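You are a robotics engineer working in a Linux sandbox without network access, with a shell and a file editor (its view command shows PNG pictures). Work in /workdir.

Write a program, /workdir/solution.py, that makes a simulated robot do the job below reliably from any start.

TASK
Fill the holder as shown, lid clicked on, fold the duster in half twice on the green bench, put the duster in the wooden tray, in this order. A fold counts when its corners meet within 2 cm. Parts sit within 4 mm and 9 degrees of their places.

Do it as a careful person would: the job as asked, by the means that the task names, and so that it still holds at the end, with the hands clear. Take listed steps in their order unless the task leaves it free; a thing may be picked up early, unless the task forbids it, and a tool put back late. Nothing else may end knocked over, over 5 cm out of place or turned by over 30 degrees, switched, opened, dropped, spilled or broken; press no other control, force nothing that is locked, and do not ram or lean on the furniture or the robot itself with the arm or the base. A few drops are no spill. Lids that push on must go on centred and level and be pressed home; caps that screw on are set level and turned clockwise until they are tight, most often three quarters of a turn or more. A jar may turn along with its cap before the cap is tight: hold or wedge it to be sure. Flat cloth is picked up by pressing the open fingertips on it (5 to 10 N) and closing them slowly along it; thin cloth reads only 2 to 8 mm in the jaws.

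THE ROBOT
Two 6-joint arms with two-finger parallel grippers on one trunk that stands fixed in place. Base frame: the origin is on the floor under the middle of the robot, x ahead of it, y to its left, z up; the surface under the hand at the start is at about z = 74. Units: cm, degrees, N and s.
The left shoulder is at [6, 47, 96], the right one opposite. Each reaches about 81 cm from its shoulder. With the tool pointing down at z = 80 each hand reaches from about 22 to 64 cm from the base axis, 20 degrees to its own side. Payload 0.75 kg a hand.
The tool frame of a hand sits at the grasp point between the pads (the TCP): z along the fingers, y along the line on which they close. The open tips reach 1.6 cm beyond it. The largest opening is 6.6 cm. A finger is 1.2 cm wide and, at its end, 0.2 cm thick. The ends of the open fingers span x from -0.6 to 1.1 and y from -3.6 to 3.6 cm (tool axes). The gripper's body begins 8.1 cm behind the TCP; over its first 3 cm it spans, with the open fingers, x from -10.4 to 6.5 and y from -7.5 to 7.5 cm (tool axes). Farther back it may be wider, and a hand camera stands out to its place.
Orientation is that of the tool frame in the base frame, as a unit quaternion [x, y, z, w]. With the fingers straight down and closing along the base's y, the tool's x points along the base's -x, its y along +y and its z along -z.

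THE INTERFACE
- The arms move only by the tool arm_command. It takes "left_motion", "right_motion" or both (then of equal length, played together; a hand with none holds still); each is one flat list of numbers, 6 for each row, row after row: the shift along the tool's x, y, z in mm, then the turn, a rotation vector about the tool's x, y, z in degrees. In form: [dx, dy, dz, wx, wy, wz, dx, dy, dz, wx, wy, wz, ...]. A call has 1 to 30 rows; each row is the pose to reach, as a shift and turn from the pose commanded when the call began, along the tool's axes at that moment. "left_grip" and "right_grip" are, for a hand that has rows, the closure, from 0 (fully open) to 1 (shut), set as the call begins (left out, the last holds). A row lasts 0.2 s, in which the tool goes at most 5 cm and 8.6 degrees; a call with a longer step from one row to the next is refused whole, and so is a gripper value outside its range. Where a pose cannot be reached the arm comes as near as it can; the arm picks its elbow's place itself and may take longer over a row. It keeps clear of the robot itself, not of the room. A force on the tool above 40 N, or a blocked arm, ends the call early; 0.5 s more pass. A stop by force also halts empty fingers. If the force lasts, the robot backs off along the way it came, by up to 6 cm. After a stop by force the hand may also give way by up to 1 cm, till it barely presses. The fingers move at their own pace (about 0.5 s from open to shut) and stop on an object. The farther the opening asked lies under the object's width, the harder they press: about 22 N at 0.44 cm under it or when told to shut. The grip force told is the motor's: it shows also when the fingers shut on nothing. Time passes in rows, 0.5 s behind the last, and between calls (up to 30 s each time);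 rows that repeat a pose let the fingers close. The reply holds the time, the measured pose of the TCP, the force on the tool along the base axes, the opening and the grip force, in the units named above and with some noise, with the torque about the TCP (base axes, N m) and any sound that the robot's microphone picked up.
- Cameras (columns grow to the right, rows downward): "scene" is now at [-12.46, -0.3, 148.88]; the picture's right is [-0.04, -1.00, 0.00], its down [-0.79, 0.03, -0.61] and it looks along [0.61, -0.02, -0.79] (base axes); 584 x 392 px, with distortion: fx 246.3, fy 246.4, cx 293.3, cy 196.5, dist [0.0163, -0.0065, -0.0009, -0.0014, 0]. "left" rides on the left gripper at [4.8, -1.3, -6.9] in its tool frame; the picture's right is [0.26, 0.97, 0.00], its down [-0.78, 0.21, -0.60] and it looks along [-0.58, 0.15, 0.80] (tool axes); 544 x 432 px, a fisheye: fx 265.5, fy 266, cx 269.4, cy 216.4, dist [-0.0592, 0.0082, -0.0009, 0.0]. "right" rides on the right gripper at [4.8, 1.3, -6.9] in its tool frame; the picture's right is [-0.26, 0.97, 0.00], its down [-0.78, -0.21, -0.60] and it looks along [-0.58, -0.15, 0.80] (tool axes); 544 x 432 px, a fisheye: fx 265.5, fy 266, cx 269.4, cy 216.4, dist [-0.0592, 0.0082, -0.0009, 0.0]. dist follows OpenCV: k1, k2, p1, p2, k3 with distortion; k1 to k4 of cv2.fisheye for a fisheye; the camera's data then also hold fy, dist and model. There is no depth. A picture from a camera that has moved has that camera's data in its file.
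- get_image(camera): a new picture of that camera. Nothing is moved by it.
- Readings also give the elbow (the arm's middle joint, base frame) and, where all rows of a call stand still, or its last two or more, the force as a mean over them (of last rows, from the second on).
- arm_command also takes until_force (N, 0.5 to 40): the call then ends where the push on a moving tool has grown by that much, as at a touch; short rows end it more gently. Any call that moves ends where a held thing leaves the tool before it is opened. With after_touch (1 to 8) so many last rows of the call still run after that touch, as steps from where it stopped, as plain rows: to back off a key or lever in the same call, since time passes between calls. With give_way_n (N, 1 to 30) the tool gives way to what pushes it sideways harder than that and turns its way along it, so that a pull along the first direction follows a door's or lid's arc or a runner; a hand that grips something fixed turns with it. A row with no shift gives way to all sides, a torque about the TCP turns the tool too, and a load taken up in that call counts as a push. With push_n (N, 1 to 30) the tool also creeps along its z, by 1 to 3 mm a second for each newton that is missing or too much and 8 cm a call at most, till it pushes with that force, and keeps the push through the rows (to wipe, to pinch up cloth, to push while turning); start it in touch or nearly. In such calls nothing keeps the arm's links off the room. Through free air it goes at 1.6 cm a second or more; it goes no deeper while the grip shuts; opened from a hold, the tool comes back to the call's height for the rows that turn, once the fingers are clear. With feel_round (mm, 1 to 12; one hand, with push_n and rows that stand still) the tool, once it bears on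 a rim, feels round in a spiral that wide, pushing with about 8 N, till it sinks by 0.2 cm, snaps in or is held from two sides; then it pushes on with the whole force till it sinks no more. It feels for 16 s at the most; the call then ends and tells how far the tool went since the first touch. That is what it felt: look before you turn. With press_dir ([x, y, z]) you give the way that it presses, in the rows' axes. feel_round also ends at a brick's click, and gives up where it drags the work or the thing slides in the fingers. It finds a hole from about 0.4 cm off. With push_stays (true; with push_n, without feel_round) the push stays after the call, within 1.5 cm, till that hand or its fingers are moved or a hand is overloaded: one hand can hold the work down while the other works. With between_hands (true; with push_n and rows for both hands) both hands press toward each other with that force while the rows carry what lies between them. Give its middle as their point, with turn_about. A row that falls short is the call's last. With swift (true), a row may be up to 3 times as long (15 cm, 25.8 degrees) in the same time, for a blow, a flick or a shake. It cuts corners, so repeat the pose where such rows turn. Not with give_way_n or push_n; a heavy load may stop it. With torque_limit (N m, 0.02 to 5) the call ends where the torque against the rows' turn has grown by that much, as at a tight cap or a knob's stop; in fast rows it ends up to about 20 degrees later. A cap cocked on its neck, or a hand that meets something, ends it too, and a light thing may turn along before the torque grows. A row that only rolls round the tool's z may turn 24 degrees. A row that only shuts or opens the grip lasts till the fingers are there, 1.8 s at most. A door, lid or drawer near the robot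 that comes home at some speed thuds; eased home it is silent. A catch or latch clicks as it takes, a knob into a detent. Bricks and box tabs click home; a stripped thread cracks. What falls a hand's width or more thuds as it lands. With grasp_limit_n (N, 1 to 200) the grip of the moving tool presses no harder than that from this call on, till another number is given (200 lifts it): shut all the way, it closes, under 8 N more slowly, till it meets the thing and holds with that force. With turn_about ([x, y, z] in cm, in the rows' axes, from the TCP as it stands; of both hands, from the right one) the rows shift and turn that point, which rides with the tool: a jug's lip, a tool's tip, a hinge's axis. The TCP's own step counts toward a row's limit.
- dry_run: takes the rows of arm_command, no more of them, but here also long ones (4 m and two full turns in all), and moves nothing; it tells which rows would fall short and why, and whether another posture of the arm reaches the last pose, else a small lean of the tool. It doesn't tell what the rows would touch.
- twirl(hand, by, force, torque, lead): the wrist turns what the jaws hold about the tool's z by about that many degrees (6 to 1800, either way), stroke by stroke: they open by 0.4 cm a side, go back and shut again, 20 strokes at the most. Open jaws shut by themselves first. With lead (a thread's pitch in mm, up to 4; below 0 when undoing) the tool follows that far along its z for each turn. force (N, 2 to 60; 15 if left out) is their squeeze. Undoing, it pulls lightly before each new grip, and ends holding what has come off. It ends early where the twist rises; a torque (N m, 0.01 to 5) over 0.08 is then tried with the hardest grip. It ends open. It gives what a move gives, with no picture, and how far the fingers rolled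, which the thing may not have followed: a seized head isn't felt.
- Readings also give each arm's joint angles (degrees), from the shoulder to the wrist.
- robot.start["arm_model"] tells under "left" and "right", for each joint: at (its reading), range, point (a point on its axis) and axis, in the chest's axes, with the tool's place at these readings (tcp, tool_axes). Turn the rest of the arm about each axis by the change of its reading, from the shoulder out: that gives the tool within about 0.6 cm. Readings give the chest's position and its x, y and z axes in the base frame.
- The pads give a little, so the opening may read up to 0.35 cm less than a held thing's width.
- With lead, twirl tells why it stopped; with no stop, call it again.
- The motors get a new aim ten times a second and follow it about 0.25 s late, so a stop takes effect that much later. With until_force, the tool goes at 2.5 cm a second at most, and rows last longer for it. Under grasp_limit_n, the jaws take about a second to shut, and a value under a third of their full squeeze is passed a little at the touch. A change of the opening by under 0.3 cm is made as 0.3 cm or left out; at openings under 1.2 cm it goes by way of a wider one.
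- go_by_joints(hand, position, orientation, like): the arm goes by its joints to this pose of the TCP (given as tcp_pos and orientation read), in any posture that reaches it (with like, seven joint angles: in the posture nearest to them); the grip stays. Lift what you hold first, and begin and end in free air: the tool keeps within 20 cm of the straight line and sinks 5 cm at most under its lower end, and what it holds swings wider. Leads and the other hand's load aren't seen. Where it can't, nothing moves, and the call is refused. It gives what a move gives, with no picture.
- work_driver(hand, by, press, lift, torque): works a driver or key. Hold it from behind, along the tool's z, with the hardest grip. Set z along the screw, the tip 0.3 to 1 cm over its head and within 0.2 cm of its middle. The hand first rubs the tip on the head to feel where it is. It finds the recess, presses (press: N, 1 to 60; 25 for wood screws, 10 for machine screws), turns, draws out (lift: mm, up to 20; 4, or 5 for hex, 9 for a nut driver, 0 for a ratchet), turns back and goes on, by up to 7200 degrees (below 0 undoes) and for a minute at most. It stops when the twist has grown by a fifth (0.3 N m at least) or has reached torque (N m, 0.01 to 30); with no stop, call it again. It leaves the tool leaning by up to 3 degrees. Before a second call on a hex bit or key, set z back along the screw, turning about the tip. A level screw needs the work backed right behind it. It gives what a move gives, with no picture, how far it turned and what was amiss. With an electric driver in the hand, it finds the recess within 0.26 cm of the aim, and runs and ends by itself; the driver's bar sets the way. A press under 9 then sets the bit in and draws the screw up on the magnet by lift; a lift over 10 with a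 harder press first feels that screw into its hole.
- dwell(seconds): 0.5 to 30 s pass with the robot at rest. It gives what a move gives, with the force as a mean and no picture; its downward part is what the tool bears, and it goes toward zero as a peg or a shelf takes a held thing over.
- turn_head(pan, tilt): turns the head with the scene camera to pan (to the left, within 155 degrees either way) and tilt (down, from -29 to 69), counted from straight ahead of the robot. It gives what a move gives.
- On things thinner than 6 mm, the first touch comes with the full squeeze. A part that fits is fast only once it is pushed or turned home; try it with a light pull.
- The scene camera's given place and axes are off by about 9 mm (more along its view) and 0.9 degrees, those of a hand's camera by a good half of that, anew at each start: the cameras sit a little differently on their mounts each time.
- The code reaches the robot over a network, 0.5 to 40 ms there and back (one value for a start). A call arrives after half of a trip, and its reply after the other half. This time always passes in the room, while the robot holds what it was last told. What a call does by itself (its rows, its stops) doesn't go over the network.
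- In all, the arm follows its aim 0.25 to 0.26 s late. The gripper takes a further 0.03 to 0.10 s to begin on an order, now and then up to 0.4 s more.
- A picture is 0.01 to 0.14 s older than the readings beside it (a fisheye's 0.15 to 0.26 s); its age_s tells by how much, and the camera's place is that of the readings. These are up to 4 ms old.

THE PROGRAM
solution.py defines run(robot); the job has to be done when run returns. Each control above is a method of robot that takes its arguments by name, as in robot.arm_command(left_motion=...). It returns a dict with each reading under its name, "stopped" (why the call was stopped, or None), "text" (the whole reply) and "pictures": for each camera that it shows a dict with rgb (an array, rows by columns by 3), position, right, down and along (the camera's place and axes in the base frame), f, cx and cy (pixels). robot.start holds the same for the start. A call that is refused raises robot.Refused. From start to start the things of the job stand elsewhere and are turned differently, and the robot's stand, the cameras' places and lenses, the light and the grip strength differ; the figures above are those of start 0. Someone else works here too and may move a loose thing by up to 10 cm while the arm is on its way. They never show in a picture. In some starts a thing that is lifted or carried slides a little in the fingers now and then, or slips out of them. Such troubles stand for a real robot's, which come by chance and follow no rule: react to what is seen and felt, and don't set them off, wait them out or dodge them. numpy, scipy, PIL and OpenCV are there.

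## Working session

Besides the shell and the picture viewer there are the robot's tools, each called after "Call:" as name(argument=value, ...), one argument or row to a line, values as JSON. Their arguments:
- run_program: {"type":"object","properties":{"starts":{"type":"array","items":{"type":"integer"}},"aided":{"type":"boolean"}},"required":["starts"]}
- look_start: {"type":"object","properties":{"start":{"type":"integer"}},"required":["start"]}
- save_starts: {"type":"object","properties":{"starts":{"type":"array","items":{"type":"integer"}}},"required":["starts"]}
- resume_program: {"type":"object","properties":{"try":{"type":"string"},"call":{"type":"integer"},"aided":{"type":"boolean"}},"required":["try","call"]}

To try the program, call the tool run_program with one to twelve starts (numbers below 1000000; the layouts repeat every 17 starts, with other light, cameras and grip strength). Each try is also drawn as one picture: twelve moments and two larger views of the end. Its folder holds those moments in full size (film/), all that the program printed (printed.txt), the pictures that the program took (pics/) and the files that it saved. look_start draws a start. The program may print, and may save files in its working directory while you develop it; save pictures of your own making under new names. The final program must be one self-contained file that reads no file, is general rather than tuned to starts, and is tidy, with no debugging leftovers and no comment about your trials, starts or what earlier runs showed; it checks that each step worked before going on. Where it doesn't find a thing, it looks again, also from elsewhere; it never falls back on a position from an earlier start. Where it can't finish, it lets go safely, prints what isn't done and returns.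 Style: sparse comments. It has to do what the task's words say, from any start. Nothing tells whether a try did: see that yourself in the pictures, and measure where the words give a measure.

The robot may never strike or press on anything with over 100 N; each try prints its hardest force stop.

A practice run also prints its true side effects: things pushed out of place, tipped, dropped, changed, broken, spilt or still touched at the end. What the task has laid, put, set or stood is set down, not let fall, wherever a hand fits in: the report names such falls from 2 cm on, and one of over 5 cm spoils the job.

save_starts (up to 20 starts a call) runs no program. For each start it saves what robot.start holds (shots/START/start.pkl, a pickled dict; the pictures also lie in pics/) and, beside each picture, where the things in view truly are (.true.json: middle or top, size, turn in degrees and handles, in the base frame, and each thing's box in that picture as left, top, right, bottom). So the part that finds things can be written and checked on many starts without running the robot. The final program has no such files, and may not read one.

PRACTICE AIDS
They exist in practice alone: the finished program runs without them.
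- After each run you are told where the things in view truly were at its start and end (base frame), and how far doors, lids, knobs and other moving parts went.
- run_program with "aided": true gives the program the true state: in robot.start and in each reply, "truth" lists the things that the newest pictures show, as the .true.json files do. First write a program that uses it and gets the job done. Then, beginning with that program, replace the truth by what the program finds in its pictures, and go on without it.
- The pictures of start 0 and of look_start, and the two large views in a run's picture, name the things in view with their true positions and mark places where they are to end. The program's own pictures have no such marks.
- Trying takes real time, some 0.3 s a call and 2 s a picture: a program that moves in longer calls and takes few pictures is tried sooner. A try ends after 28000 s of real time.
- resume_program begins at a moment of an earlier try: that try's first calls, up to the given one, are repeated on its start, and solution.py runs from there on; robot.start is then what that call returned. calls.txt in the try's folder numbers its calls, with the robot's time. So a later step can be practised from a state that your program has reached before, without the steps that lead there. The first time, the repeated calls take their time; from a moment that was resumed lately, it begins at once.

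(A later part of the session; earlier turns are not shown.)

```bash
cd /workdir; cat src/fold.py
```

```text
PINCH = 4.5
INSET = 2.35
LOOKOUT = Pose(-10.5 * UP)
SLANTS = (0, -6, 5, 10, -10, 18, -18, 25, -25, 32, -32, 38, -38, 44, -44)
NEAREST = 21.5
SCOOP, BITE, ASIDE, LOW = 4.5, 2.2, 2.6, 0.15
TILT = 28
HIGH = 7
V = dict(far=2.35, lean=25, bite=2.2, aside=-0.3, past=0.9, spread=0.0, ls=0.15, rs=0.15, gap=0.21, wide=5.5, force=7.0, t1=30, s1=0.0)


def crease_between(left, right):
    """The frame of a fold line: midway between the spots, its y toward the left hand's."""
    return standing(*(left + right)[:2] / 2, heading(left - right) - 90)


def pinch_spots(edges, first=3.0, second=3.0):
    a, b = (edge.mean(0) for edge in edges)
    return np.array([a + first * unit(b - a), b + second * unit(a - b)])


def extents(corners):
    """The outline's length ahead and across."""
    sides = np.linalg.norm(corners - np.roll(corners, 1, 0), axis=1)
    return sides[::2].mean(), sides[1::2].mean()


class Folder:
    """Folds by pinching the fold line at both ends, lifting till the halves hang together and laying them down."""

    def __init__(self, cell):
        self.cell, self.rig = cell, cell.rig
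        self.left, self.right = self.arms = cell.rig.arms
        self.hand, self.fist = hand_points(PINCH), hand_points(0.5)
        self.side = self.brink = self.view = self.outline = None
        self.misses = 0

    # ------------------------------------------------------------ planning

    def is_free(self, frame, xs, ys):
        """Whether this rectangle lies on the bench, clear of what stands there."""
        spots = frame(lattice(xs, ys, [0.0], 1.0))
        bench = sample(self.view.likeness("green yellow straw"), self.view.project(spots))
        near = spots[:, 0] < spots[:, 0].min() + 4
        return (bench[near] > 0.3).mean() > 0.97 and self.cell.clearance([Pose(1.5 * UP)], spots) > 0.8

    def workable(self, arm, tools, frames, *without):
        """Those of the tool poses, given in the frames, that the arm can keep through all of them."""
        body = self.hand[self.hand[:, 2] < -6]
        for tool in tools:
            poses = [frames[0] @ tool @ LOOKOUT] + [frame @ tool for frame in frames]
            hands = [self.hand] * 2 + [self.fist] * (len(poses) - 3) + [self.hand]
            if min(pose(body)[:, 2].min() for pose in poses) > BENCH + 1.3 and arm.spans(poses) and arm.keeps_to(poses) and \
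                    all(self.cell.clearance([pose], hand, *without) > 1.3 for pose, hand in zip(poses, hands)):
                yield tool

    def has_gap(self):
        """Whether the duster can hang between the robot and the bench."""
        return self.brink - 1.5 > NEAREST

    def stations(self, crease, landing):
        """The frames that the fold line passes from the bench up and round, and those on its way down."""
        drop = self.side / 2 - 2
        # The hem is drawn over the bench's edge, or else swept along the bench, so that all layers lie flat.
        x, z = (self.brink - 2.5, drop - 5) if self.has_gap() else (NEAREST, drop + 0.8)
        start, end = np.array([x - landing.p[0], 0, z]), np.array([drop - 2, 0, 4.0])
        down = [landing @ Pose(start + (end - start) * (t, 0, t ** 1.8)) for t in np.linspace(0, 1, 5)]
        over = down[0].at_height(BENCH + drop + 2.8)
        top = crease.shifted(4 * unit((over.p - crease.p) * (1, 1, 0))).at_height(over.p[2])
        return [crease, crease.shifted(6 * UP)] + [top.toward(over, share) for share in np.linspace(0, 1, 5)], down

    def plan_hands(self, spots, frames, layered=False):
        """Tool poses at two spots that keep the hands within reach and clear of each other through the frames."""
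        axes = [[downward(side * yaw, lean) for lean in SLANTS for side in (1, -1)] for yaw in (-90, 90)]
        if layered:
            axes[0] = [downward(-90, lean) for lean in (V['lean'], 20, 15)]
        options = [self.workable(arm, [fingertips(spot, R) for R in choices], frames)
                   for arm, spot, choices in zip(self.arms, frames[0].inverse()(spots), axes)]
        firsts = [next(choices, None) for choices in options]
        if not all(firsts):
            return None
        options = [[first, *itertools.islice(choices, 8)] for first, choices in zip(firsts, options)]
        for ranks in sorted(itertools.product(*(range(len(choices)) for choices in options)), key=lambda r: (layered * r[0], sum(r))):
            pair = [choices[rank] for choices, rank in zip(options, ranks)]
            clouds = [[(tool @ back)(self.hand) for tool in pair] for back in (Pose(), LOOKOUT)]
            if all(cKDTree(a).query(b, distance_upper_bound=3.0)[0].min() > 1.9 for a, b in clouds):
                return {arm: frames[0] @ tool for arm, tool in zip(self.arms, pair)}

    def plan_fold(self, spots, landing, layered=False):
        return self.plan_hands(spots, sum(self.stations(crease_between(*spots), landing), []), layered)

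    def plan_second(self, near, far):
        """The landing and the hands for a strip with these long edges."""
        spots, quarter = pinch_spots([near, far], 1.2, INSET), self.side / 4
        if self.plan_hands(spots, [crease_between(*spots)], True):
            for landing in (standing(near.mean(0)[0] + dx, y) for dx in (-0.7, 1.3, -2.5) for y in (-5, -8, -2, 1, -11)):
                if self.is_free(landing, (-2, 2 * quarter + 1), (-quarter - 1, quarter + 1)):
                    hands = self.plan_fold(spots, landing, True)
                    if hands and self.plan_tow(landing @ Pose(quarter * AHEAD), quarter):
                        return landing, hands

    def landings(self):
        """Places for the first fold that leave the second one within reach."""
        half = self.side / 2
        places = sorted(itertools.product(np.arange(27.3, 44, 1.5), np.arange(-13, 13, 1.5)), key=lambda p: np.hypot(p[0] - 30.3, p[1] + 5.2))
        for landing in (standing(*place) for place in places):
            # The strip never lands quite where it is meant to.
            strips = [[landing([[dx, half + dy, 0], [dx, dy - half, 0]]) + slip * AHEAD for dx in (0.5, half)] for slip, dy in ((1, 1), (-0.5, 0))]
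            if self.is_free(landing, (-2, half + 1), (-half - 0.5, half + 0.5)) and all(self.plan_second(*strip) for strip in strips):
                yield landing

    def shifts(self, corners):
        """The moves by which the duster could be drawn over the bench, the shortest first."""
        yield 0 * AHEAD
        for shift in (turn([0, 0, way]) @ AHEAD * far for far in (3, 6, 9, 12) for way in (180, 155, 205, 135, 225, 90, -90, 0)):
            moved = corners + shift
            border = np.linspace(moved, np.roll(moved, 1, 0), 20).reshape(-1, 3)
            if self.cell.clearance([Pose(3 * UP)], border) > 0.5 and self.is_free(standing(*moved[:2].mean(0)[:2]), (1, 3), (-5, 5)):
                yield shift

    def plan_first(self, corners):
        """How far the duster must be drawn in first, the landing and the hands."""
        landings = list(itertools.islice(self.landings(), 3))
        for shift, landing in itertools.product(self.shifts(corners), landings):
            hands = self.plan_fold(pinch_spots([corners[[0, 3]], corners[[1, 2]]]) + shift, landing)
            if hands:
                return shift, landing, hands
        raise Trouble("the duster lies where the hands can't fold it")

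    def plan_tow(self, packet, front):
        """Frames and a grip that draw the packet into the tray by its last fold line; it follows like a trailer."""
        tray, spot = self.cell.tray, np.array([front - V['bite'], V['aside'], 0])
        axle = standing(*(-0.16 * (self.side / 2) ** 2 * spot / (spot @ spot))[:2], heading(spot), 0)
        start, t = packet @ axle, np.linspace(0, 1, 25)[:, None]
        tipped = packet @ Pose(spot, turn([0, TILT, 0])) @ Pose(-spot)
        goals = [tray.pose @ standing(0, 0, yaw, 0) @ Pose(V['past'] * unit(spot)) @ axle for yaw in range(0, 360, 90)]
        course = tray.pose.p - packet.p if np.linalg.norm(tray.pose.p - packet.p) > 12 else start.R[:, 0]
        for goal in sorted(goals, key=lambda goal: -goal.R[:, 0] @ course)[:2]:
            bend = min(8.0, 0.3 * np.linalg.norm(goal.p - start.p))
            knots = np.array([start.p, start.p + bend * start.R[:, 0], goal.p - bend * goal.R[:, 0], goal.p])
            curve = np.hstack([(1 - t) ** 3, 3 * t * (1 - t) ** 2, 3 * t * t * (1 - t), t ** 3]) @ knots
            ways = np.hstack([(1 - t) ** 2, 2 * t * (1 - t), t * t]) @ np.diff(knots, axis=0)
            frames = [standing(*p[:2], heading(way)) @ axle.inverse() for p, way in zip(curve, ways)]
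            outside = np.minimum.accumulate([tray.depth_outside(tray.pose.inverse()(frame(spot) + 1.5 * UP)) for frame in frames])
            rises = np.minimum(np.interp(outside, [1, 8], [HIGH, 1.2]), np.interp(np.linalg.norm(curve - goal.p, axis=1), [0, 7], [1.5, HIGH]))
            wide = tipped.shifted(LOW * UP + SCOOP / 2 * tipped.R[:, 0] * (1, 1, -1))
            frames = [packet, wide.shifted(3 * UP), wide, tipped] + [frame.shifted(rise * UP) for frame, rise in zip(frames, rises)]
            tools = [fingertips(spot, downward(yaw, lean)) for lean in SLANTS for yaw in (-90, 90)]
            for tool in self.workable(self.right, tools, frames, tray):
                points = tray.pose.inverse()(np.concatenate([(frame @ tool)(hand_points(2.4)) for frame in frames]))
                if (np.abs(np.abs(points[points[:, 2] < tray.height + 0.6, :2]).max(1) - tray.half[0] + 0.35) > 1.0).all():
                    return frames, tool

    # ------------------------------------------------------------ seeing

    def survey(self, pan=0):
        self.rig.call("turn_head", pan=pan, tilt=52)
        self.view = self.cell.look()
        self.brink = self.brink or bench_edge(self.view)
        self.outline = Outline(self.view, self.cell.clutter())
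        SNAP(self, "outline area %.0f ext %.1f %.1f" % (self.outline.area, *extents(self.outline.corners)), ())
        return self.outline

    def check_unmoved(self):
        if not Outline(self.cell.look(), self.cell.clutter()).lies_within(self.outline):
            raise Setback("the duster no longer lies where it lay")

    def find_rim(self, view, edge, inward, depth):
        """The frame on an edge midway between the borders on both sides, as they run at that depth."""
        outline, across = Outline(view, self.cell.clutter()), np.cross(UP, inward)
        ends = [outline.crossing(edge.mean(0) + depth * inward, way) for way in (across, -across)]
        middles = [end - way * self.side / 2 for end, way in zip(ends, (across, -across)) if end is not None]
        rim = outline.crossing(np.mean(middles, 0), -inward, 2.5) if middles else None
        if rim is None or np.linalg.norm(rim - edge.mean(0)) > 3.5:
            raise Setback("the duster's edge is not where it should be")
        print("  rim", rim[:2], "ends", len(middles), np.ptp(np.array(middles) @ across))
        return standing(*rim[:2], heading(inward))

    def aim_at_layers(self, view, rim, tool):
        """The tool with its heel on the lower layer, which juts out, and its toe on the upper one."""
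        lower, upper = layer_edges(view, rim, (-PINCH / 2, PINCH / 2))
        print("  band", lower, upper - lower)
        for less in (0, 3, 6, 9, 12):
            R = turn(less * rim.R[:, 1]) @ tool.R
            depths = np.maximum(upper - V['gap'] * abs(R[2, 2] / R[2, 0]) - 0.15 * self.misses, lower + 0.3)
            R = turn([0, 0, np.clip(np.degrees((depths[0] - depths[1]) / PINCH), -4, 4)]) @ R
            aim = Pose(rim(depths.mean() * AHEAD) - R @ HEEL, R)
            # The robot keeps off its own body by what its motors read.
            if off_trunk(self.left.forward(self.left.joint_path([aim])[0])(self.hand)) > 1.0:
                print("  less", less) if less else None
                return aim
        raise Setback("the duster lies too near to the robot")

    def is_lifted(self, rim):
        """Whether the left hand's camera sees the bare bench under that part of the edge."""
        view = self.cell.look(self.left)
        tones = sample(view.tones @ YELLOWNESS, view.project(rim(lattice((0.4, 0.9), (-0.6, 0.6), [0.1], 0.15))))
        print("  lifted", (tones > 0.15).mean())
        return (tones > 0.15).mean() < 0.7

    # ------------------------------------------------------------ handling

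    def bear(self, arm, tool, force=7.0):
        """Sets both fingertips on the cloth evenly and presses with the shoulder and elbow, which keeps them level."""
        rig = self.rig
        rig.go(arm, tool.shifted(1.2 * UP), within=0.2)
        if arm.pose.gap(tool)[0] > 2.5:
            raise Setback(f"the {arm.side} hand can't get to the duster")
        goal, trim, extra = tool.shifted(0.2 * UP), np.zeros(6), 1.0
        for attempt in range(7):
            q = arm.joint_path([goal])[0]
            pose, axes, points = arm.chain(q)
            lever = -np.cross(axes, pose.p - points)[:, 2]
            slack = DEAD_BAND * np.clip(lever / 8, -1, 1)
            lifted = arm.joint_path([goal.shifted(0.3 * UP)], q)[0] - slack
            load = extra * (lever * force / STIFFNESS + slack)
            rig.aim(arm, [lifted + trim] * (2 if attempt else 0) + [q + share * load + trim for share in (0.5, 0.8, 1, 1, 1)])
            tilt = np.degrees(np.arcsin(arm.pose.R[2, 1]))
            if 0.6 * force < arm.force[2] < 1.6 * force and abs(tilt) < 0.22:
                break
            goal = goal.at_height(arm.pose.p[2])
            extra += 0.2 * (int(arm.force[2] < 0.6 * force) - int(arm.force[2] > 1.6 * force))
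            gain = np.cross(axes, tool.R[:, 1])[:, 2] * (0, 0, 0, 1, 1, 0)
            trim -= 0.8 * tilt * gain / (gain @ gain)
        print('   bear', attempt, arm.pose.p - tool.p, 'tilt', tilt, 'F', arm.force)

    def hover(self, tools):
        """Brings the hands over the duster, the right one from its own side."""
        self.rig.grip(self.arms, PINCH)
        self.cell.travel(self.left, tools[self.left], floor=84)
        self.cell.travel(self.right, tools[self.right].shifted(-10 * LEFT), floor=84)
        self.rig.go(self.right, tools[self.right])

    def withdraw(self):
        for arm in self.arms:
            for shift in (8 * UP, 5 * UP + 3 * unit(arm.shoulder - arm.pose.p)):
                if arm.pose.p[2] < BENCH + 9:
                    with suppress(NoWay):
                        self.rig.go(arm, arm.pose.shifted(shift), step=1.5)
        with suppress(NoWay):
            self.rig.together({arm: [arm.pose.shifted(2 * UP + 7 * unit(arm.shoulder * LEFT))] for arm in self.arms})
        self.cell.park(*self.arms)

    def draw(self, corners, shift):
        """Slides the duster by pressing both hands on it behind its near edge."""
        inward, across = unit(corners[3] - corners[0]), unit(corners[0] - corners[1])
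        shift = shift + unit(shift)
        for depth in (5, 7, 9, 11):
            spots = corners[:2].mean(0) + depth * inward + np.outer((10, -10), across)
            frame = crease_between(*spots)
            hands = self.plan_hands(spots, [frame, frame.shifted(shift), frame.shifted(shift + 10 * UP), frame.shifted(8 * UP)])
            if hands:
                self.hover({arm: tool.shifted(8 * UP) for arm, tool in hands.items()})
                self.rig.together({arm: [tool.shifted(1.5 * UP)] for arm, tool in hands.items()})
                self.check_unmoved()
                for arm, tool in hands.items():
                    self.bear(arm, tool, 5.0)
                self.rig.together({arm: [arm.pose.shifted(shift * share - 0.4 * UP) for share in (0.1, 1)] for arm in self.arms},
                                  step=0.7, pressing=True)
                return
        raise Trouble("the duster can't be drawn within reach")

    def trailing(self, arm, frame, tool, tilt):
        """The tool in that frame, its fingers trailing by as much of tilt as the arm allows."""
        for angle in np.linspace(tilt, 0, 11):
            pose = frame @ Pose(R=turn([0, angle, 0])) @ tool
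            if not angle or arm.spans([pose]) and arm.posture(pose) is not None and self.cell.clearance([pose], self.hand) > 1.3:
                return pose

    def carry(self, hands, frames, tilts=None):
        tilts = np.zeros((len(frames), 2)) if tilts is None else tilts
        goals = {arm: [self.trailing(arm, frame, hands[arm], tilt) for frame, tilt in zip(frames, column)]
                 for arm, column in zip(self.arms, np.transpose(tilts))}
        reply = self.rig.together(goals)
        return not reply["stopped"] and all(arm.pose.gap(goals[arm][-1])[0] < 2 and arm.width > 0.08 for arm in self.arms)

    def pinch(self, edges, hands, layered):
        """Pinches the fold line at both ends and lifts it a little; gives its frame and the tools in that frame."""
        rig = self.rig
        self.hover({arm: tool @ LOOKOUT for arm, tool in hands.items()})
        inward = unit(edges[1].mean(0) - edges[0].mean(0))
        views = [self.cell.look(arm) for arm in self.arms]
        rims = [self.find_rim(*row) for row in zip(views, edges, (inward, -inward), (2.0, 6.5) if layered else (2.5, 2.5))]
        tools = {arm: fingertips(rim((INSET, side * V['s1'], 0)), hands[arm].R) for arm, rim, side in zip(self.arms, rims, (-1, 1))}
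        if layered:
            tools[self.left] = self.aim_at_layers(views[0], rims[0] @ Pose(V['ls'] * LEFT), hands[self.left])
            tools[self.right] = fingertips(rims[1]((V['far'], -V['rs'], 0)), hands[self.right].R)
            rig.grip(self.left, V['wide'])
            rig.go(self.left, tools[self.left].shifted(8 * UP))
        rig.together({arm: [tool @ Pose(-2.5 * UP)] for arm, tool in tools.items()})
        self.check_unmoved()
        for arm, tool in tools.items():
            self.bear(arm, tool, V['force'] if layered and arm is self.left else 7.0)
        rig.grip(self.arms, 0, grasp_limit_n=30)
        SNAP(self, "pinched", ("left", "right") if layered else ())
        crease = crease_between(*(tool(FINGERTIP) for tool in tools.values()))
        hands = {arm: crease.inverse() @ tool for arm, tool in tools.items()}
        if self.carry(hands, [crease.shifted(3 * UP)]) and (not layered or self.is_lifted(rims[0])):
            return crease, {arm: tool.shifted(layered * V['spread'] / 2 * side * LEFT) for (arm, tool), side in zip(hands.items(), (1, -1))}
        self.misses += layered and self.left.width > 0.08
        # Opening the fingers on the bench spreads the ridge out again.
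        rig.together({arm: [tool.shifted(-0.3 * UP)] for arm, tool in tools.items()}, step=0.8, pressing=True)
        rig.grip(self.arms, OPEN)
        raise Setback("the duster is not in both hands")

    def fold(self, edges, landing, hands, layered):
        crease, hands = self.pinch(edges, hands, layered)
        up, down = self.stations(crease, landing)
        tilts = np.outer([0.3, 0.7, 1, 1, 1], (V['t1'], V['t1']))
        if layered:
            # Trailing fingers bend the layers less, so that the upper ones don't run long.
            tilts = np.outer([0.3, 0.7, 1, 1, 1], (25, 15)) if self.has_gap() else np.linspace((45, 45), (25, 15), len(down))
        try:
            held = self.carry(hands, up[1:])
            SNAP(self, "hanging", ())
            held &= self.carry(hands, down, tilts)
        finally:
            if max(arm.pose.p[2] for arm in self.arms) > BENCH + 9:
                self.carry(hands, down[-1:])
            self.rig.grip(self.arms, 3.3)
        self.carry(hands, [down[-1] @ Pose((1, 0, 4))])
        if not held:
            raise Setback("the duster has slipped from a hand")

    def fold_first(self, corners):
        shift, landing, hands = self.plan_first(corners)
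        print("plan", shift, landing.p, DESC(hands))
        if shift.any():
            self.draw(corners, shift)
        else:
            self.fold([corners[[0, 3]], corners[[1, 2]]], landing, hands, False)

    def fold_second(self, corners):
        for shift in self.shifts(corners):
            plan = self.plan_second(corners[:2] + shift, corners[2:] + shift)
            if plan:
                print("plan", shift, plan[0].p, DESC(plan[1]))
                return self.draw(corners, shift) if shift.any() else self.fold([corners[:2], corners[2:]], *plan, True)
        raise Trouble("the folded duster lies where the hands can't fold it again")

    def scoop(self, tool, way):
        """Slides one finger in under the fold while the other comes straight down, so that no layer is dragged."""
        rig, arm = self.rig, self.right
        across = turn(-TILT * np.cross(UP, way)) @ way
        grips = {width: tool.shifted(LOW * UP + width / 2 * across) for width in np.linspace(SCOOP, 1.4, 5)}
        rig.go(arm, grips[SCOOP].shifted(3 * UP))
        self.check_unmoved()
        rig.go(arm, grips.pop(SCOOP), step=1.0, within=0.15)
        for width, grip in grips.items():
            rig.go(arm, grip, right_grip=1 - width / OPEN)
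        rig.grip(arm, 0, grasp_limit_n=30)

    def tow(self, packet):
        """Grips the packet by its last fold line, which is ahead in its frame, and draws it into the tray."""
        cell, rig, arm = self.cell, self.rig, self.right
        plan = self.plan_tow(packet, self.side / 4)
        if not plan:
            raise Trouble("the folded duster lies where the hand can't draw it into the tray")
        rig.grip(arm, SCOOP)
        cell.travel(arm, packet @ plan[1] @ LOOKOUT, floor=82)
        rim = Outline(cell.look(arm), cell.clutter(), packet.p[2] + 1.0).crossing(packet.at_height(BENCH)(4.5 * AHEAD), packet.R[:, 0])
        if rim is None:
            raise Setback("the duster's fold line is not to be seen")
        frames, tool = self.plan_tow(packet, packet.inverse()(rim)[0]) or plan
        print("tow", packet.p, packet.inverse()(rim)[0], DESC({arm: packet @ tool}), heading(frames[-1].R[:, 0]))
        cell.travel(arm, packet @ tool @ LOOKOUT, floor=82)
        self.scoop(frames[3] @ tool, packet.R[:, 0])
        SNAP(self, "gripped", ("right",))
        try:
            if arm.width < 0.08 or rig.go(arm, *[frame @ tool for frame in frames[4:]], step=2.0)["stopped"]:
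                raise Setback("the folded duster is not in the hand")
            SNAP(self, "towed", ("right",))
        finally:
            rig.grip(arm, 2.4)
        return frames[-1]

    # ------------------------------------------------------------ the steps

    def count_folds(self, outline):
        """How often the duster is folded, going by its outline."""
        shares = np.array(extents(outline.corners)) / self.side
        for folds, shape in enumerate(((1, 1), (0.5, 1), (0.5, 0.5))):
            if np.abs(shares / shape - 1).max() < 0.2 and outline.area > 0.8 * np.prod(shares * self.side):
                return folds
        raise Trouble("the duster lies rumpled")

    def fold_twice(self):
        self.side = max(extents(self.survey().corners)) + 0.2
        for _ in range(10):
            folds = self.count_folds(self.outline)
            if folds == 2:
                return
            try:
                self.fold_second(self.outline.box()) if folds else self.fold_first(self.outline.corners)
            except Setback as setback:
                print("  SETBACK", setback)
            self.withdraw()
            self.survey()
        raise Trouble("the duster can't be picked up")

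    def stow(self):
        tray, yaw = self.cell.tray, 0.0
        for _ in range(2):
            corners = self.outline.corners
            inside = np.abs(tray.pose.inverse()(corners)[:, :2]).max()
            print("inside", inside, turn([0, 0, -yaw])[:2] @ (corners.mean(0) - tray.pose.p), wrap(heading(corners[3] + corners[2] - corners[0] - corners[1]) - heading(tray.pose.R[:, 0]), 90))
            if inside < tray.half[0] - 0.3:
                return
            sides = corners[[3, 2]] - corners[[0, 1]]
            yaw += wrap(heading(sides.sum(0) + np.cross(corners[0] + corners[3] - corners[1] - corners[2], UP)) - yaw, 90)
            try:
                yaw = heading(self.tow(standing(*corners.mean(0)[:2], yaw)).R[:, 0])
            except Setback as setback:
                print("  SETBACK", setback)
            self.withdraw()
            self.survey(-25)
        raise Trouble("the duster does not lie inside the tray")
```

```bash
cd /workdir; cat src/core.py src/cell.py
```

```text
"""Fills the polish holder, folds the duster twice and lays it in the tray (cm, degrees, N)."""
import itertools
from contextlib import suppress

import cv2
import numpy as np
from scipy.spatial import cKDTree
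from scipy.spatial.transform import Rotation

BENCH = 74.0
AHEAD, LEFT, UP = np.eye(3)
OPEN = 6.6
TIP = 1.65


class Trouble(Exception):
    """A step that could not be done."""


class Setback(Trouble):
    """A step that went wrong and is worth another try."""


class NoWay(Setback):
    """A move that the arm can't make; nothing has been moved."""


# ---------------------------------------------------------------- geometry

def turn(vector):
    return cv2.Rodrigues(np.radians(np.asarray(vector, float)))[0]


def turn_of(matrix):
    return Rotation.from_matrix(matrix).as_rotvec(degrees=True)


def unit(v):
    v = np.asarray(v, float)
    return v / (np.linalg.norm(v, axis=-1, keepdims=True) + 1e-12)


def heading(v):
    return float(np.degrees(np.arctan2(v[1], v[0])))


def wrap(angle, period=360.0):
    return (angle + period / 2) % period - period / 2


class Pose:
    def __init__(self, p=(0, 0, 0), R=None):
        self.p = np.array(p, float)
        self.R = np.eye(3) if R is None else np.array(R, float)

    def __matmul__(self, other):
        return Pose(self(other.p), self.R @ other.R)

    def __call__(self, points):
        return np.asarray(points, float) @ self.R.T + self.p

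    def inverse(self):
        return Pose(-self.R.T @ self.p, self.R.T)

    def shifted(self, shift):
        return Pose(self.p + shift, self.R)

    def at_height(self, z):
        return Pose([self.p[0], self.p[1], z], self.R)

    def nudged(self, x):
        return Pose(self.p + x[:3], turn(x[3:6]) @ self.R)

    def toward(self, other, share):
        spin = turn_of(other.R @ self.R.T)
        return Pose(self.p + share * (other.p - self.p), turn(share * spin) @ self.R)

    def gap(self, other):
        return np.linalg.norm(other.p - self.p), np.linalg.norm(turn_of(other.R @ self.R.T))


def standing(x, y, yaw=0.0, z=BENCH):
    return Pose([x, y, z], turn([0, 0, yaw]))


def downward(yaw=0.0, lean=0.0):
    """Tool axes with the fingers down, the camera facing yaw and the tips swung that way by lean."""
    return turn([0, 0, yaw]) @ turn([0, -lean, 0]) @ np.diag([-1.0, 1.0, -1.0])


def line(a, b, step=3.0):
    far, spin = a.gap(b)
    n = int(max(1, np.ceil(far / step), np.ceil(spin / 5.5)))
    return [a.toward(b, (i + 1) / n) for i in range(n)]


# ---------------------------------------------------------------- arms

JOINTS = [0, 1, 3, 4, 5, 6]
DEAD_BAND = np.array([0.27, 0.63, 0.38, 0.04, 0.04, 0.28])
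SAG = np.array([0.0, -0.27, 0.0, 0.0, 0.0, 0.0])


class Arm:
    """Kinematics of one arm, with the joint and camera offsets that calibration finds."""

    def __init__(self, start, side):
        model = start["arm_model"][side]
        chest = Pose(start["chest position"], np.array(start["chest axes"]).T)
        self.side = side
        self.zero = np.array(model["at"])[JOINTS]
        self.limits = np.array(model["range"])[JOINTS]
        self.points = chest(np.array(model["point"])[JOINTS])
        self.axes = unit(np.array(model["axis"])[JOINTS] @ chest.R.T)
        tool_axes = Rotation.from_matrix(np.array(model["tool_axes"]).T).as_matrix()
        self.tool = chest @ Pose(model["tcp"], tool_axes)
        self.shoulder = self.points[1]
        self.wrist = self.tool.inverse()(self.points[4])
        self.span = np.linalg.norm(np.diff(self.points[[1, 2, 4]], axis=0), axis=1).sum()
        self.offsets = np.zeros(6)
        self.lag = np.zeros(6)
        self.read(start)
        self.mount = self.forward(self.q).inverse() @ camera_pose(start["pictures"][side])
        self.eye = self.mount

    def read(self, reply):
        side = self.side
        told = Pose(reply[side + "_tcp_pos"], Rotation.from_quat(reply[side + "_orientation"]).as_matrix())
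        self.q = self.solve(told, np.array(reply[side + "_joint angles"])[JOINTS])[0]
        self.width = reply[side + "_width"]
        self.force = np.array(reply.get(side + "_mean force", reply[side + "_wrist_force"]))

    def chain(self, q):
        frame, axes, points = Pose(), [], []
        for axis, point, angle in zip(self.axes, self.points, q - self.zero):
            axes.append(frame.R @ axis)
            points.append(frame(point))
            R = turn(axis * angle)
            frame = frame @ Pose(point - R @ point, R)
        return frame @ self.tool, np.array(axes), np.array(points)

    def forward(self, q):
        return self.chain(q)[0]

    def solve(self, goal, q):
        q = np.array(q, float)
        for _ in range(40):
            pose, axes, points = self.chain(q)
            J = np.c_[np.cross(axes, pose.p - points), 10 * axes].T
            error = np.r_[goal.p - pose.p, 10 * np.radians(turn_of(goal.R @ pose.R.T))]
            if np.abs(error).max() < 2e-3:
                return q, True
            step = np.degrees(np.linalg.solve(J.T @ J + 0.02 * np.eye(6), J.T @ error))
            q += step * min(1.0, 20.0 / np.abs(step).max())
        return q, False

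    @property
    def pose(self):
        return self.forward(self.q + self.offsets)

    def posture(self, pose, seed=None, easy=False):
        """Joint readings that put the tool at pose, or None; easy leaves room for corrections."""
        if not self.spans([pose], 0.0):
            return None
        if seed is None:
            waist = heading(pose.p - self.shoulder) - heading(self.tool.p - self.shoulder)
            seed = np.array([self.zero[0] + waist * self.axes[0][2], 25, 85, 0, 70, 0.0])
            seed[5] = wrap(turn_of(self.forward(seed).R.T @ pose.R)[2] * (self.axes[5] @ self.tool.R[:, 2]))
        q, found = self.solve(pose, seed + self.offsets)
        q = q - self.offsets
        spare = np.array([8, 4, 8, 12, 12, 12]) if easy else 1.5
        inside = (q > self.limits[:, 0] + spare).all() and (q < self.limits[:, 1] - spare).all()
        return q if found and inside and q[2] > (26 if easy else 9) and q[4] > (18 if easy else 8) else None

    def spans(self, poses, spare=0.75):
        return all(np.linalg.norm(pose(self.wrist) - self.shoulder) < self.span - spare for pose in poses)

    def keeps_to(self, poses):
        """Whether the arm can go through the poses without changing its posture."""
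        q = None
        for pose in poses:
            q = self.posture(pose, q)
            if q is None or np.abs(q - self.limits.mean(1))[-1] > np.ptp(self.limits[-1]) / 2 - 10:
                return False
        return True

    def joint_path(self, poses, q=None):
        path, q = [], self.q if q is None else q
        for pose in poses:
            q = self.posture(pose, q)
            if q is None:
                raise NoWay(f"the {self.side} hand can't reach {pose.p.round(1)}")
            path.append(q)
        return path

    def rows(self, path, settle):
        """Rows that lead each joint by its dead band, so that the tool itself follows the path."""
        last, lead, aims = self.q, np.zeros(6), []
        for q in path:
            lead = np.where(np.abs(q - last) > 0.02, np.sign(q - last) * DEAD_BAND, lead)
            aims.append(q + lead)
            last = q
        if settle:
            aims += [aims[-1], aims[-1], last]
        return self.aiming(aims)

    def aiming(self, aims):
        base = self.forward(self.q + self.lag + SAG).inverse()
        steps = [base @ self.forward(aim + SAG) for aim in aims]
        self.aim = aims[-1]
        return [float(v) for s in steps for v in np.r_[10 * s.p, turn_of(s.R)]]


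def camera_pose(picture):
    axes = np.array([picture["right"], picture["down"], picture["along"]]).T
    return Pose(picture["position"], Rotation.from_matrix(axes).as_matrix())


class Rig:
    def __init__(self, robot):
        self.robot = robot
        self.left, self.right = Arm(robot.start, "left"), Arm(robot.start, "right")
        self.arms = (self.left, self.right)
        self.heard = ""

    def call(self, control, **arguments):
        try:
            reply = getattr(self.robot, control)(**arguments)
        except self.robot.Refused as refusal:
            raise Trouble(f"{control} was refused: {refusal}")
        for arm in self.arms:
            arm.read(reply)
        self.heard += str(reply.get("heard") or "")
        return reply

    def play(self, paths, settle=True, pressing=False, **options):
        """Runs joint paths of equal length; pressing keeps what the arms fell short as their lag."""
        count = len(next(iter(paths.values())))
        for first in range(0, count, 26):
            final = first + 26 >= count
            motions = {arm.side + "_motion": arm.rows(path[first:first + 26], settle and final)
                       for arm, path in paths.items()}
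            before = {arm: arm.q for arm in paths}
            reply = self.call("arm_command", **motions, **options)
            for arm, path in paths.items():
                if reply["stopped"]:
                    arm.lag = np.clip(arm.q - before[arm], -DEAD_BAND, DEAD_BAND)
                elif pressing or not (settle and final):
                    arm.lag = arm.aim - arm.q
                else:
                    arm.lag = np.clip(0.4 * (arm.aim - arm.q), -0.2, 0.2)
            if reply["stopped"]:
                break
        return reply

    def aim(self, arm, aims):
        """Gives the motors these angles as they are, to press with."""
        reply = self.call("arm_command", **{arm.side + "_motion": arm.aiming(aims)})
        arm.lag = np.zeros(6) if reply["stopped"] else arm.aim - arm.q
        return reply

    def follow(self, arm, poses, step=3.0, **options):
        path, last = [], arm.pose
        for pose in poses:
            path += line(last, pose, step)
            last = pose
        return self.play({arm: arm.joint_path(path)}, **options)

    def together(self, goals, step=1.5, **options):
        """Moves the hands through their lists of poses in step with each other."""
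        paths = {arm: [arm.pose] for arm in goals}
        for poses in zip(*goals.values()):
            n = max(len(line(path[-1], pose, step)) for path, pose in zip(paths.values(), poses))
            for path, pose in zip(paths.values(), poses):
                path += [path[-1].toward(pose, (i + 1) / n) for i in range(n)]
        return self.play({arm: arm.joint_path(path[1:]) for arm, path in paths.items()}, **options)

    def go(self, arm, *poses, within=None, **options):
        before = arm.force
        reply = self.follow(arm, poses, **options)
        for _ in range(4 if within else 0):
            far, spin = arm.pose.gap(poses[-1])
            if reply["stopped"] or far + spin / 8 < within or np.linalg.norm(arm.force - before) > 8:
                break
            reply = self.follow(arm, poses[-1:])
        return reply

    def grip(self, arms, width, **options):
        for arm in [arms] if isinstance(arms, Arm) else arms:
            options.update({arm.side + "_motion": [0.0] * 6, arm.side + "_grip": float(np.clip(1 - width / OPEN, 0, 1))})
        return self.call("arm_command", **options)

    def push(self, arm, force, rows, **options):
        """Bears straight down with that force while the rows stand still."""
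        down = [float(v) for v in -UP @ arm.pose.R]
        reply = self.call("arm_command", **{arm.side + "_motion": [0.0] * 6 * rows}, push_n=force, press_dir=down, **options)
        arm.lag = np.zeros(6)
        return reply


# ---------------------------------------------------------------- the bench and what stands on it

HEADROOM = 89.5


def lattice(xs, ys, zs, spacing=1.1):
    axes = [np.linspace(low, high, 1 + int(np.ceil((high - low) / spacing))) for low, high in (xs, ys)]
    return np.array(np.meshgrid(*axes, zs)).reshape(3, -1).T


def hand_points(width):
    """Points over the gripper, its camera and the wrist, in the tool frame."""
    levels = [row[2] for row in FINGER][::-1]
    xs, ys = (np.array([row[i] for row in FINGER])[::-1] for i in (0, 1))
    finger = np.array([[x, y + width / 2, z] for z in np.arange(TIP, -6.6, -0.68)
                       for x in np.linspace(*(np.interp(z, levels, column) for column in xs.T), 4)
                       for y in (np.interp(z, levels, column) for column in ys.T)])
    rail, lens = lattice((-1.8, 1.9), (-7.7, 7.7), [-7.1, -9.9]), lattice((4, 6.5), (-3, 3), [-6.6])
    bracket, box = lattice((-3.6, -2.5), (-2.6, 2.6), [-8.1]), lattice((-10.8, -5), (-2.7, 2.7), [-9.3])
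    return np.vstack([finger, finger * (1, -1, 1), rail, lens, bracket, box, lattice((-11.5, 4), (-3, 3), [-12, -18], 3)])


def off_trunk(points):
    return np.maximum(points[:, 0] - 18, points[:, 2] - 83.5).min()


def lying(part, spot, yaw):
    """The part on its side over spot, its top toward yaw."""
    R = turn([0, 0, yaw]) @ turn([0, 90, 0])
    return Pose(spot + part.radius * UP - part.height / 2 * R[:, 2], R)


def is_lying(pose):
    return pose.R[2, 2] < 0.7


class Cell:
    """What the robot knows of the bench, and the moves that keep clear of it."""

    def __init__(self, robot):
        self.robot = robot
        self.rig = Rig(robot)
        self.holder, self.tray, self.leaflet = Holder(), Tray(), Leaflet()
        self.parts = make_parts()
        self.seated = []
        self.survey = None

    def bodies(self, *without):
        return [body for body in (self.holder, self.tray, self.leaflet, *self.parts)
                if body.pose is not None and body not in without]

    def clutter(self):
        return self.bodies(self.holder, self.tray, self.leaflet)

    def look(self, arm=None):
        camera = arm.side if arm else "scene"
        view = View(self.robot.get_image(camera=camera)["pictures"][camera], arm)
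        if self.survey and not arm:
            view.pose = self.survey.head_pose(view)
        return view

    def clearance(self, poses, points, *without):
        spots = np.concatenate([pose(points) for pose in poses])
        gaps = [body.depth_outside(body.pose.inverse()(spots)).min() for body in self.bodies(*without)]
        return min([off_trunk(spots)] + gaps)

    def leg(self, arm, q, goal, points, load, floor):
        """A joint path from q up, across and down, at the lowest height over floor that clears everything."""
        start = arm.forward(q + arm.offsets)
        for height in np.arange(max(floor, min(start.p[2], goal.p[2])), 108, 1.0):
            up, over = (pose.at_height(max(height, pose.p[2])) for pose in (start, goal))
            first, last = arm.posture(up, q) if height > start.p[2] else q, arm.posture(over)
            if first is None or last is None:
                continue
            poses = [arm.forward(first + (last - first) * s + arm.offsets) for s in np.linspace(0, 1, 33)]
            far, spin = 32 * np.max([a.gap(b) for a, b in zip(poses, poses[1:])], 0)
            n = int(np.ceil(max(far / 3.5, spin / 6.5, np.abs(last - first).max() / 6, 1)))
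            low = min(pose(points)[:, 2].min() for pose in poses)
            if low > max(BENCH + 1.2, floor - 3.5) and self.clearance(poses, points, load) > 1.3:
                rise = arm.joint_path(line(start, up), q) if height > start.p[2] + 0.3 else []
                fall = arm.joint_path(line(over, goal), last) if height > goal.p[2] + 0.3 else []
                return rise + [first + (last - first) * i / n for i in range(n + 1)] + fall

    def route(self, arm, goal, load, floor):
        """The direct way to goal, else one by a place nearer to the shoulder, where the arm can rise higher."""
        points = hand_points(arm.width)
        if load:
            points = np.r_[points, load.held(load.solid())]
        path = self.leg(arm, arm.q, goal, points, load, floor)
        for end, yaw in [(end, yaw) for yaw in (0, 35, -35, 70, -70) for end in (goal, arm.pose)]:
            if path:
                return path
            via = end.shifted(11 * turn([0, 0, yaw]) @ unit((arm.shoulder - end.p) * (1, 1, 0)))
            if arm.posture(via) is not None and self.clearance(line(via.at_height(100), via, 1.5), points, load) > 1.3:
                first = self.leg(arm, arm.q, via, points, load, floor)
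                second = first and self.leg(arm, first[-1], goal, points, load, floor)
                path = second and first + second
        raise NoWay(f"the {arm.side} hand has no clear way to {goal.p.round(1)}")

    def travel(self, arm, goal, load=None, floor=HEADROOM, **options):
        return self.rig.play({arm: self.route(arm, goal, load, floor)}, **options)

    def vantage(self, arm, spot, yaw=0.0, lean=0.0):
        """Moves to the nearest free pose to the one given, and takes a picture there."""
        back = unit((arm.shoulder - spot) * (1, 1, 0))
        for retreat in (0, 2, -2, 4, -4, 6, -6, 9, -9, 12, 16, 20):
            pose = Pose(spot + retreat * back, downward(yaw, lean))
            if arm.spans([pose], 1.5) and arm.posture(pose) is not None and self.clearance([pose], hand_points(OPEN)) > 2.5:
                with suppress(NoWay):
                    self.travel(arm, pose)
                    break
        return self.look(arm)

    def park(self, *arms):
        for arm in arms:
            self.travel(arm, Pose([30, 1.1 * arm.shoulder[1], 102], downward()))

    # ------------------------------------------------------------ first looks

    def find_fixture(self, body, view, xs, ys, yaws):
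        others = self.bodies(body)
        score, pose = search(body, [view], xs, ys, [turn([0, 0, yaw]) for yaw in yaws], others=others)
        pose = search_near(body, [view], pose, 1.5, 0.5, range(-6, 7, 2), others)[1]
        fits = [Fit(body, [view], pose, [2, 2, 1.5, 1, 1, 5], reaches) for reaches in ((8, 6, 4, 3, 2, 1.5), (4, 3, 2, 1.5))]
        fit = max(fits, key=lambda fit: fit.support)
        print(body.name, round(score, 2), round(fit.support, 2), fit.pose.p)
        if score > 0.1 and fit.support > 0.5:
            body.pose = standing(*view.on_plane(fit.pose.p, BENCH)[:2], heading(fit.pose.R[:, 0]))

    def take_stock(self):
        rig = self.rig
        unsure = [arm for arm in rig.arms if not find_eye(View(self.robot.start["pictures"][arm.side], arm))]
        self.park(*rig.arms)
        for arm in unsure:
            find_eye(self.look(arm))
        self.survey = Survey(rig.arms)
        for pan, tilt in ((0, 48), (15, 42), (-15, 55)):
            rig.call("turn_head", pan=pan, tilt=tilt)
            view = self.look()
            if self.holder.pose is None:
                self.find_fixture(self.holder, view, np.arange(30, 76), np.arange(-5, 66), range(-40, 41, 10))
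            if self.tray.pose is None:
                self.find_fixture(self.tray, view, np.arange(28, 76, 1.5), np.arange(-72, 10, 1.5), range(-45, 45, 9))
            if self.leaflet.pose is None:
                self.find_fixture(self.leaflet, view, np.arange(45, 105, 1.5), np.arange(-10, 70, 2), range(-36, 37, 6))
            for landmark in self.bodies(self.leaflet):
                self.survey.sight(view, landmark)
            if self.holder.pose and self.tray.pose:
                return view
        raise Trouble("the holder or the tray is not to be seen")

    def calibrate(self, arm, own, other):
        """Learns the arm's errors from looks at its own landmark and at the other arm's."""
        views, seen = [], 0
        for landmark, stations in (own, other):
            for x, y, z, yaw, lean in stations:
                views.append(self.vantage(arm, landmark.pose.p + (x, y, z), yaw, lean))
                if self.survey.sight(views[-1], landmark, rough=seen < 3):
                    seen += 1
                    self.survey.solve()
            if seen < 3:
                raise Trouble(f"the {arm.side} hand's camera can't make out the {landmark.name}")
        print(arm.side, seen, arm.offsets, self.survey.sizes.round(1))
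        for view in views:
            view.refresh()
        return views

    # ------------------------------------------------------------ loose parts

    def refine(self, part, views, guess, settled=True):
        """How well the views bear out the part near guess, and its pose there (None if they don't)."""
        others = self.bodies(part, self.leaflet)
        fallen = is_lying(guess)
        spread = [0.5, 0.5, 0.2, 0.4, 0.4, 4 if fallen or part.symmetry else 0.01]
        if fallen and not settled:
            spread[2:5] = 0.6, 6, 6
        yaws = (-8, -4, 0, 4, 8) if fallen and not settled else (0,)
        score, pose = search_near(part, views, guess, 0.6, 0.15, yaws, [o for o in others if o in self.parts])
        yaws = range(-45, 45, 15) if part.symmetry and not (fallen or settled) else (0,)
        starts = [guess] + [spun(part, pose, yaw) for yaw in yaws]
        fit = best_fit(Fit(part, views, start, spread, (5, 3, 2, 2), others, part.height / 2 * UP) for start in starts)
        print("  refine", part.name, score, fit.support, fit.expected, fit.pose.p, fit.pose.R[:, 2] if fallen else heading(fit.pose.R[:, 0]))
        return score + fit.support, fit.pose if score > 0 and fit.support > 0.4 and score + fit.support > 0.8 else None

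    def locate(self, part, views):
        """Looks for the part on the bench and on the holder, standing or else lying."""
        part.pose, holder = None, self.holder
        x, y, _ = holder.pose.p
        spots = lattice((max(20, x - 40), x + 20), (y - 38, y + 34), [BENCH], 0.7)
        spots[holder.depth_outside(holder.pose.inverse()(spots + UP)) < 0, 2] += holder.height
        others = self.bodies(holder, self.leaflet)
        for other in others:
            spots = spots[other.depth_outside(other.pose.inverse()(spots + 0.6 * UP)) > 0.6 * part.radius]
        scores = appearance(part, np.eye(3), spots, views)[0]
        found = [(0, None)]
        for _ in range(3):
            if max(merit for merit, _ in found) < 1.25:
                spot = spots[scores.argmax()]
                scores[np.linalg.norm(spots - spot, axis=1) < 4] = -1
                found.append(self.refine(part, views, Pose(spot), False))
        if max(merit for merit, _ in found) < 1.25 and part.height > part.radius:
            green = np.mean([sample(view.likeness("green"), view.project(spots + part.radius * UP)) for view in views], 0)
            guesses = []
            for pose in (lying(part, 0, yaw) for yaw in range(0, 360, 12)):
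                feet = spots[green < 0.6] + pose.p
                scores = appearance(part, pose.R, feet, views, others)[0]
                guesses.append((-scores.max(), Pose(feet[scores.argmax()], pose.R)))
            found += [self.refine(part, views, guess, False) for _, guess in sorted(guesses, key=lambda pair: pair[0])[:3]]
        pose = max(found, key=lambda pair: pair[0] * bool(pair[1]))[1]
        if pose and part.symmetry and is_lying(pose) and part.last_seen is not None:
            # A stick's ends look alike; its foot is the one nearer to where it stood.
            pose = min(pose, spun(part, pose, 180), key=lambda p: np.linalg.norm(p.p - part.last_seen))
        if pose:
            part.pose, part.last_seen = pose, pose.p

    def missing(self, parts, view):
        """Those of the parts that ought to show in the view, but don't."""
        gone = []
        for part in parts:
            others = [other for other in self.bodies(part) if other in self.parts]
            share = appearance(part, part.pose.R, part.pose.p[None], [view], others)[1][0]
            score = search_near(part, [view], part.pose, 0.6, 0.3, others=others)[0]
            print("    review", part.name, share, score) if share > 0.3 and score < 0.3 else None
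            if share > 0.4 and score < 0.0:
                gone.append(part)
        return gone
```

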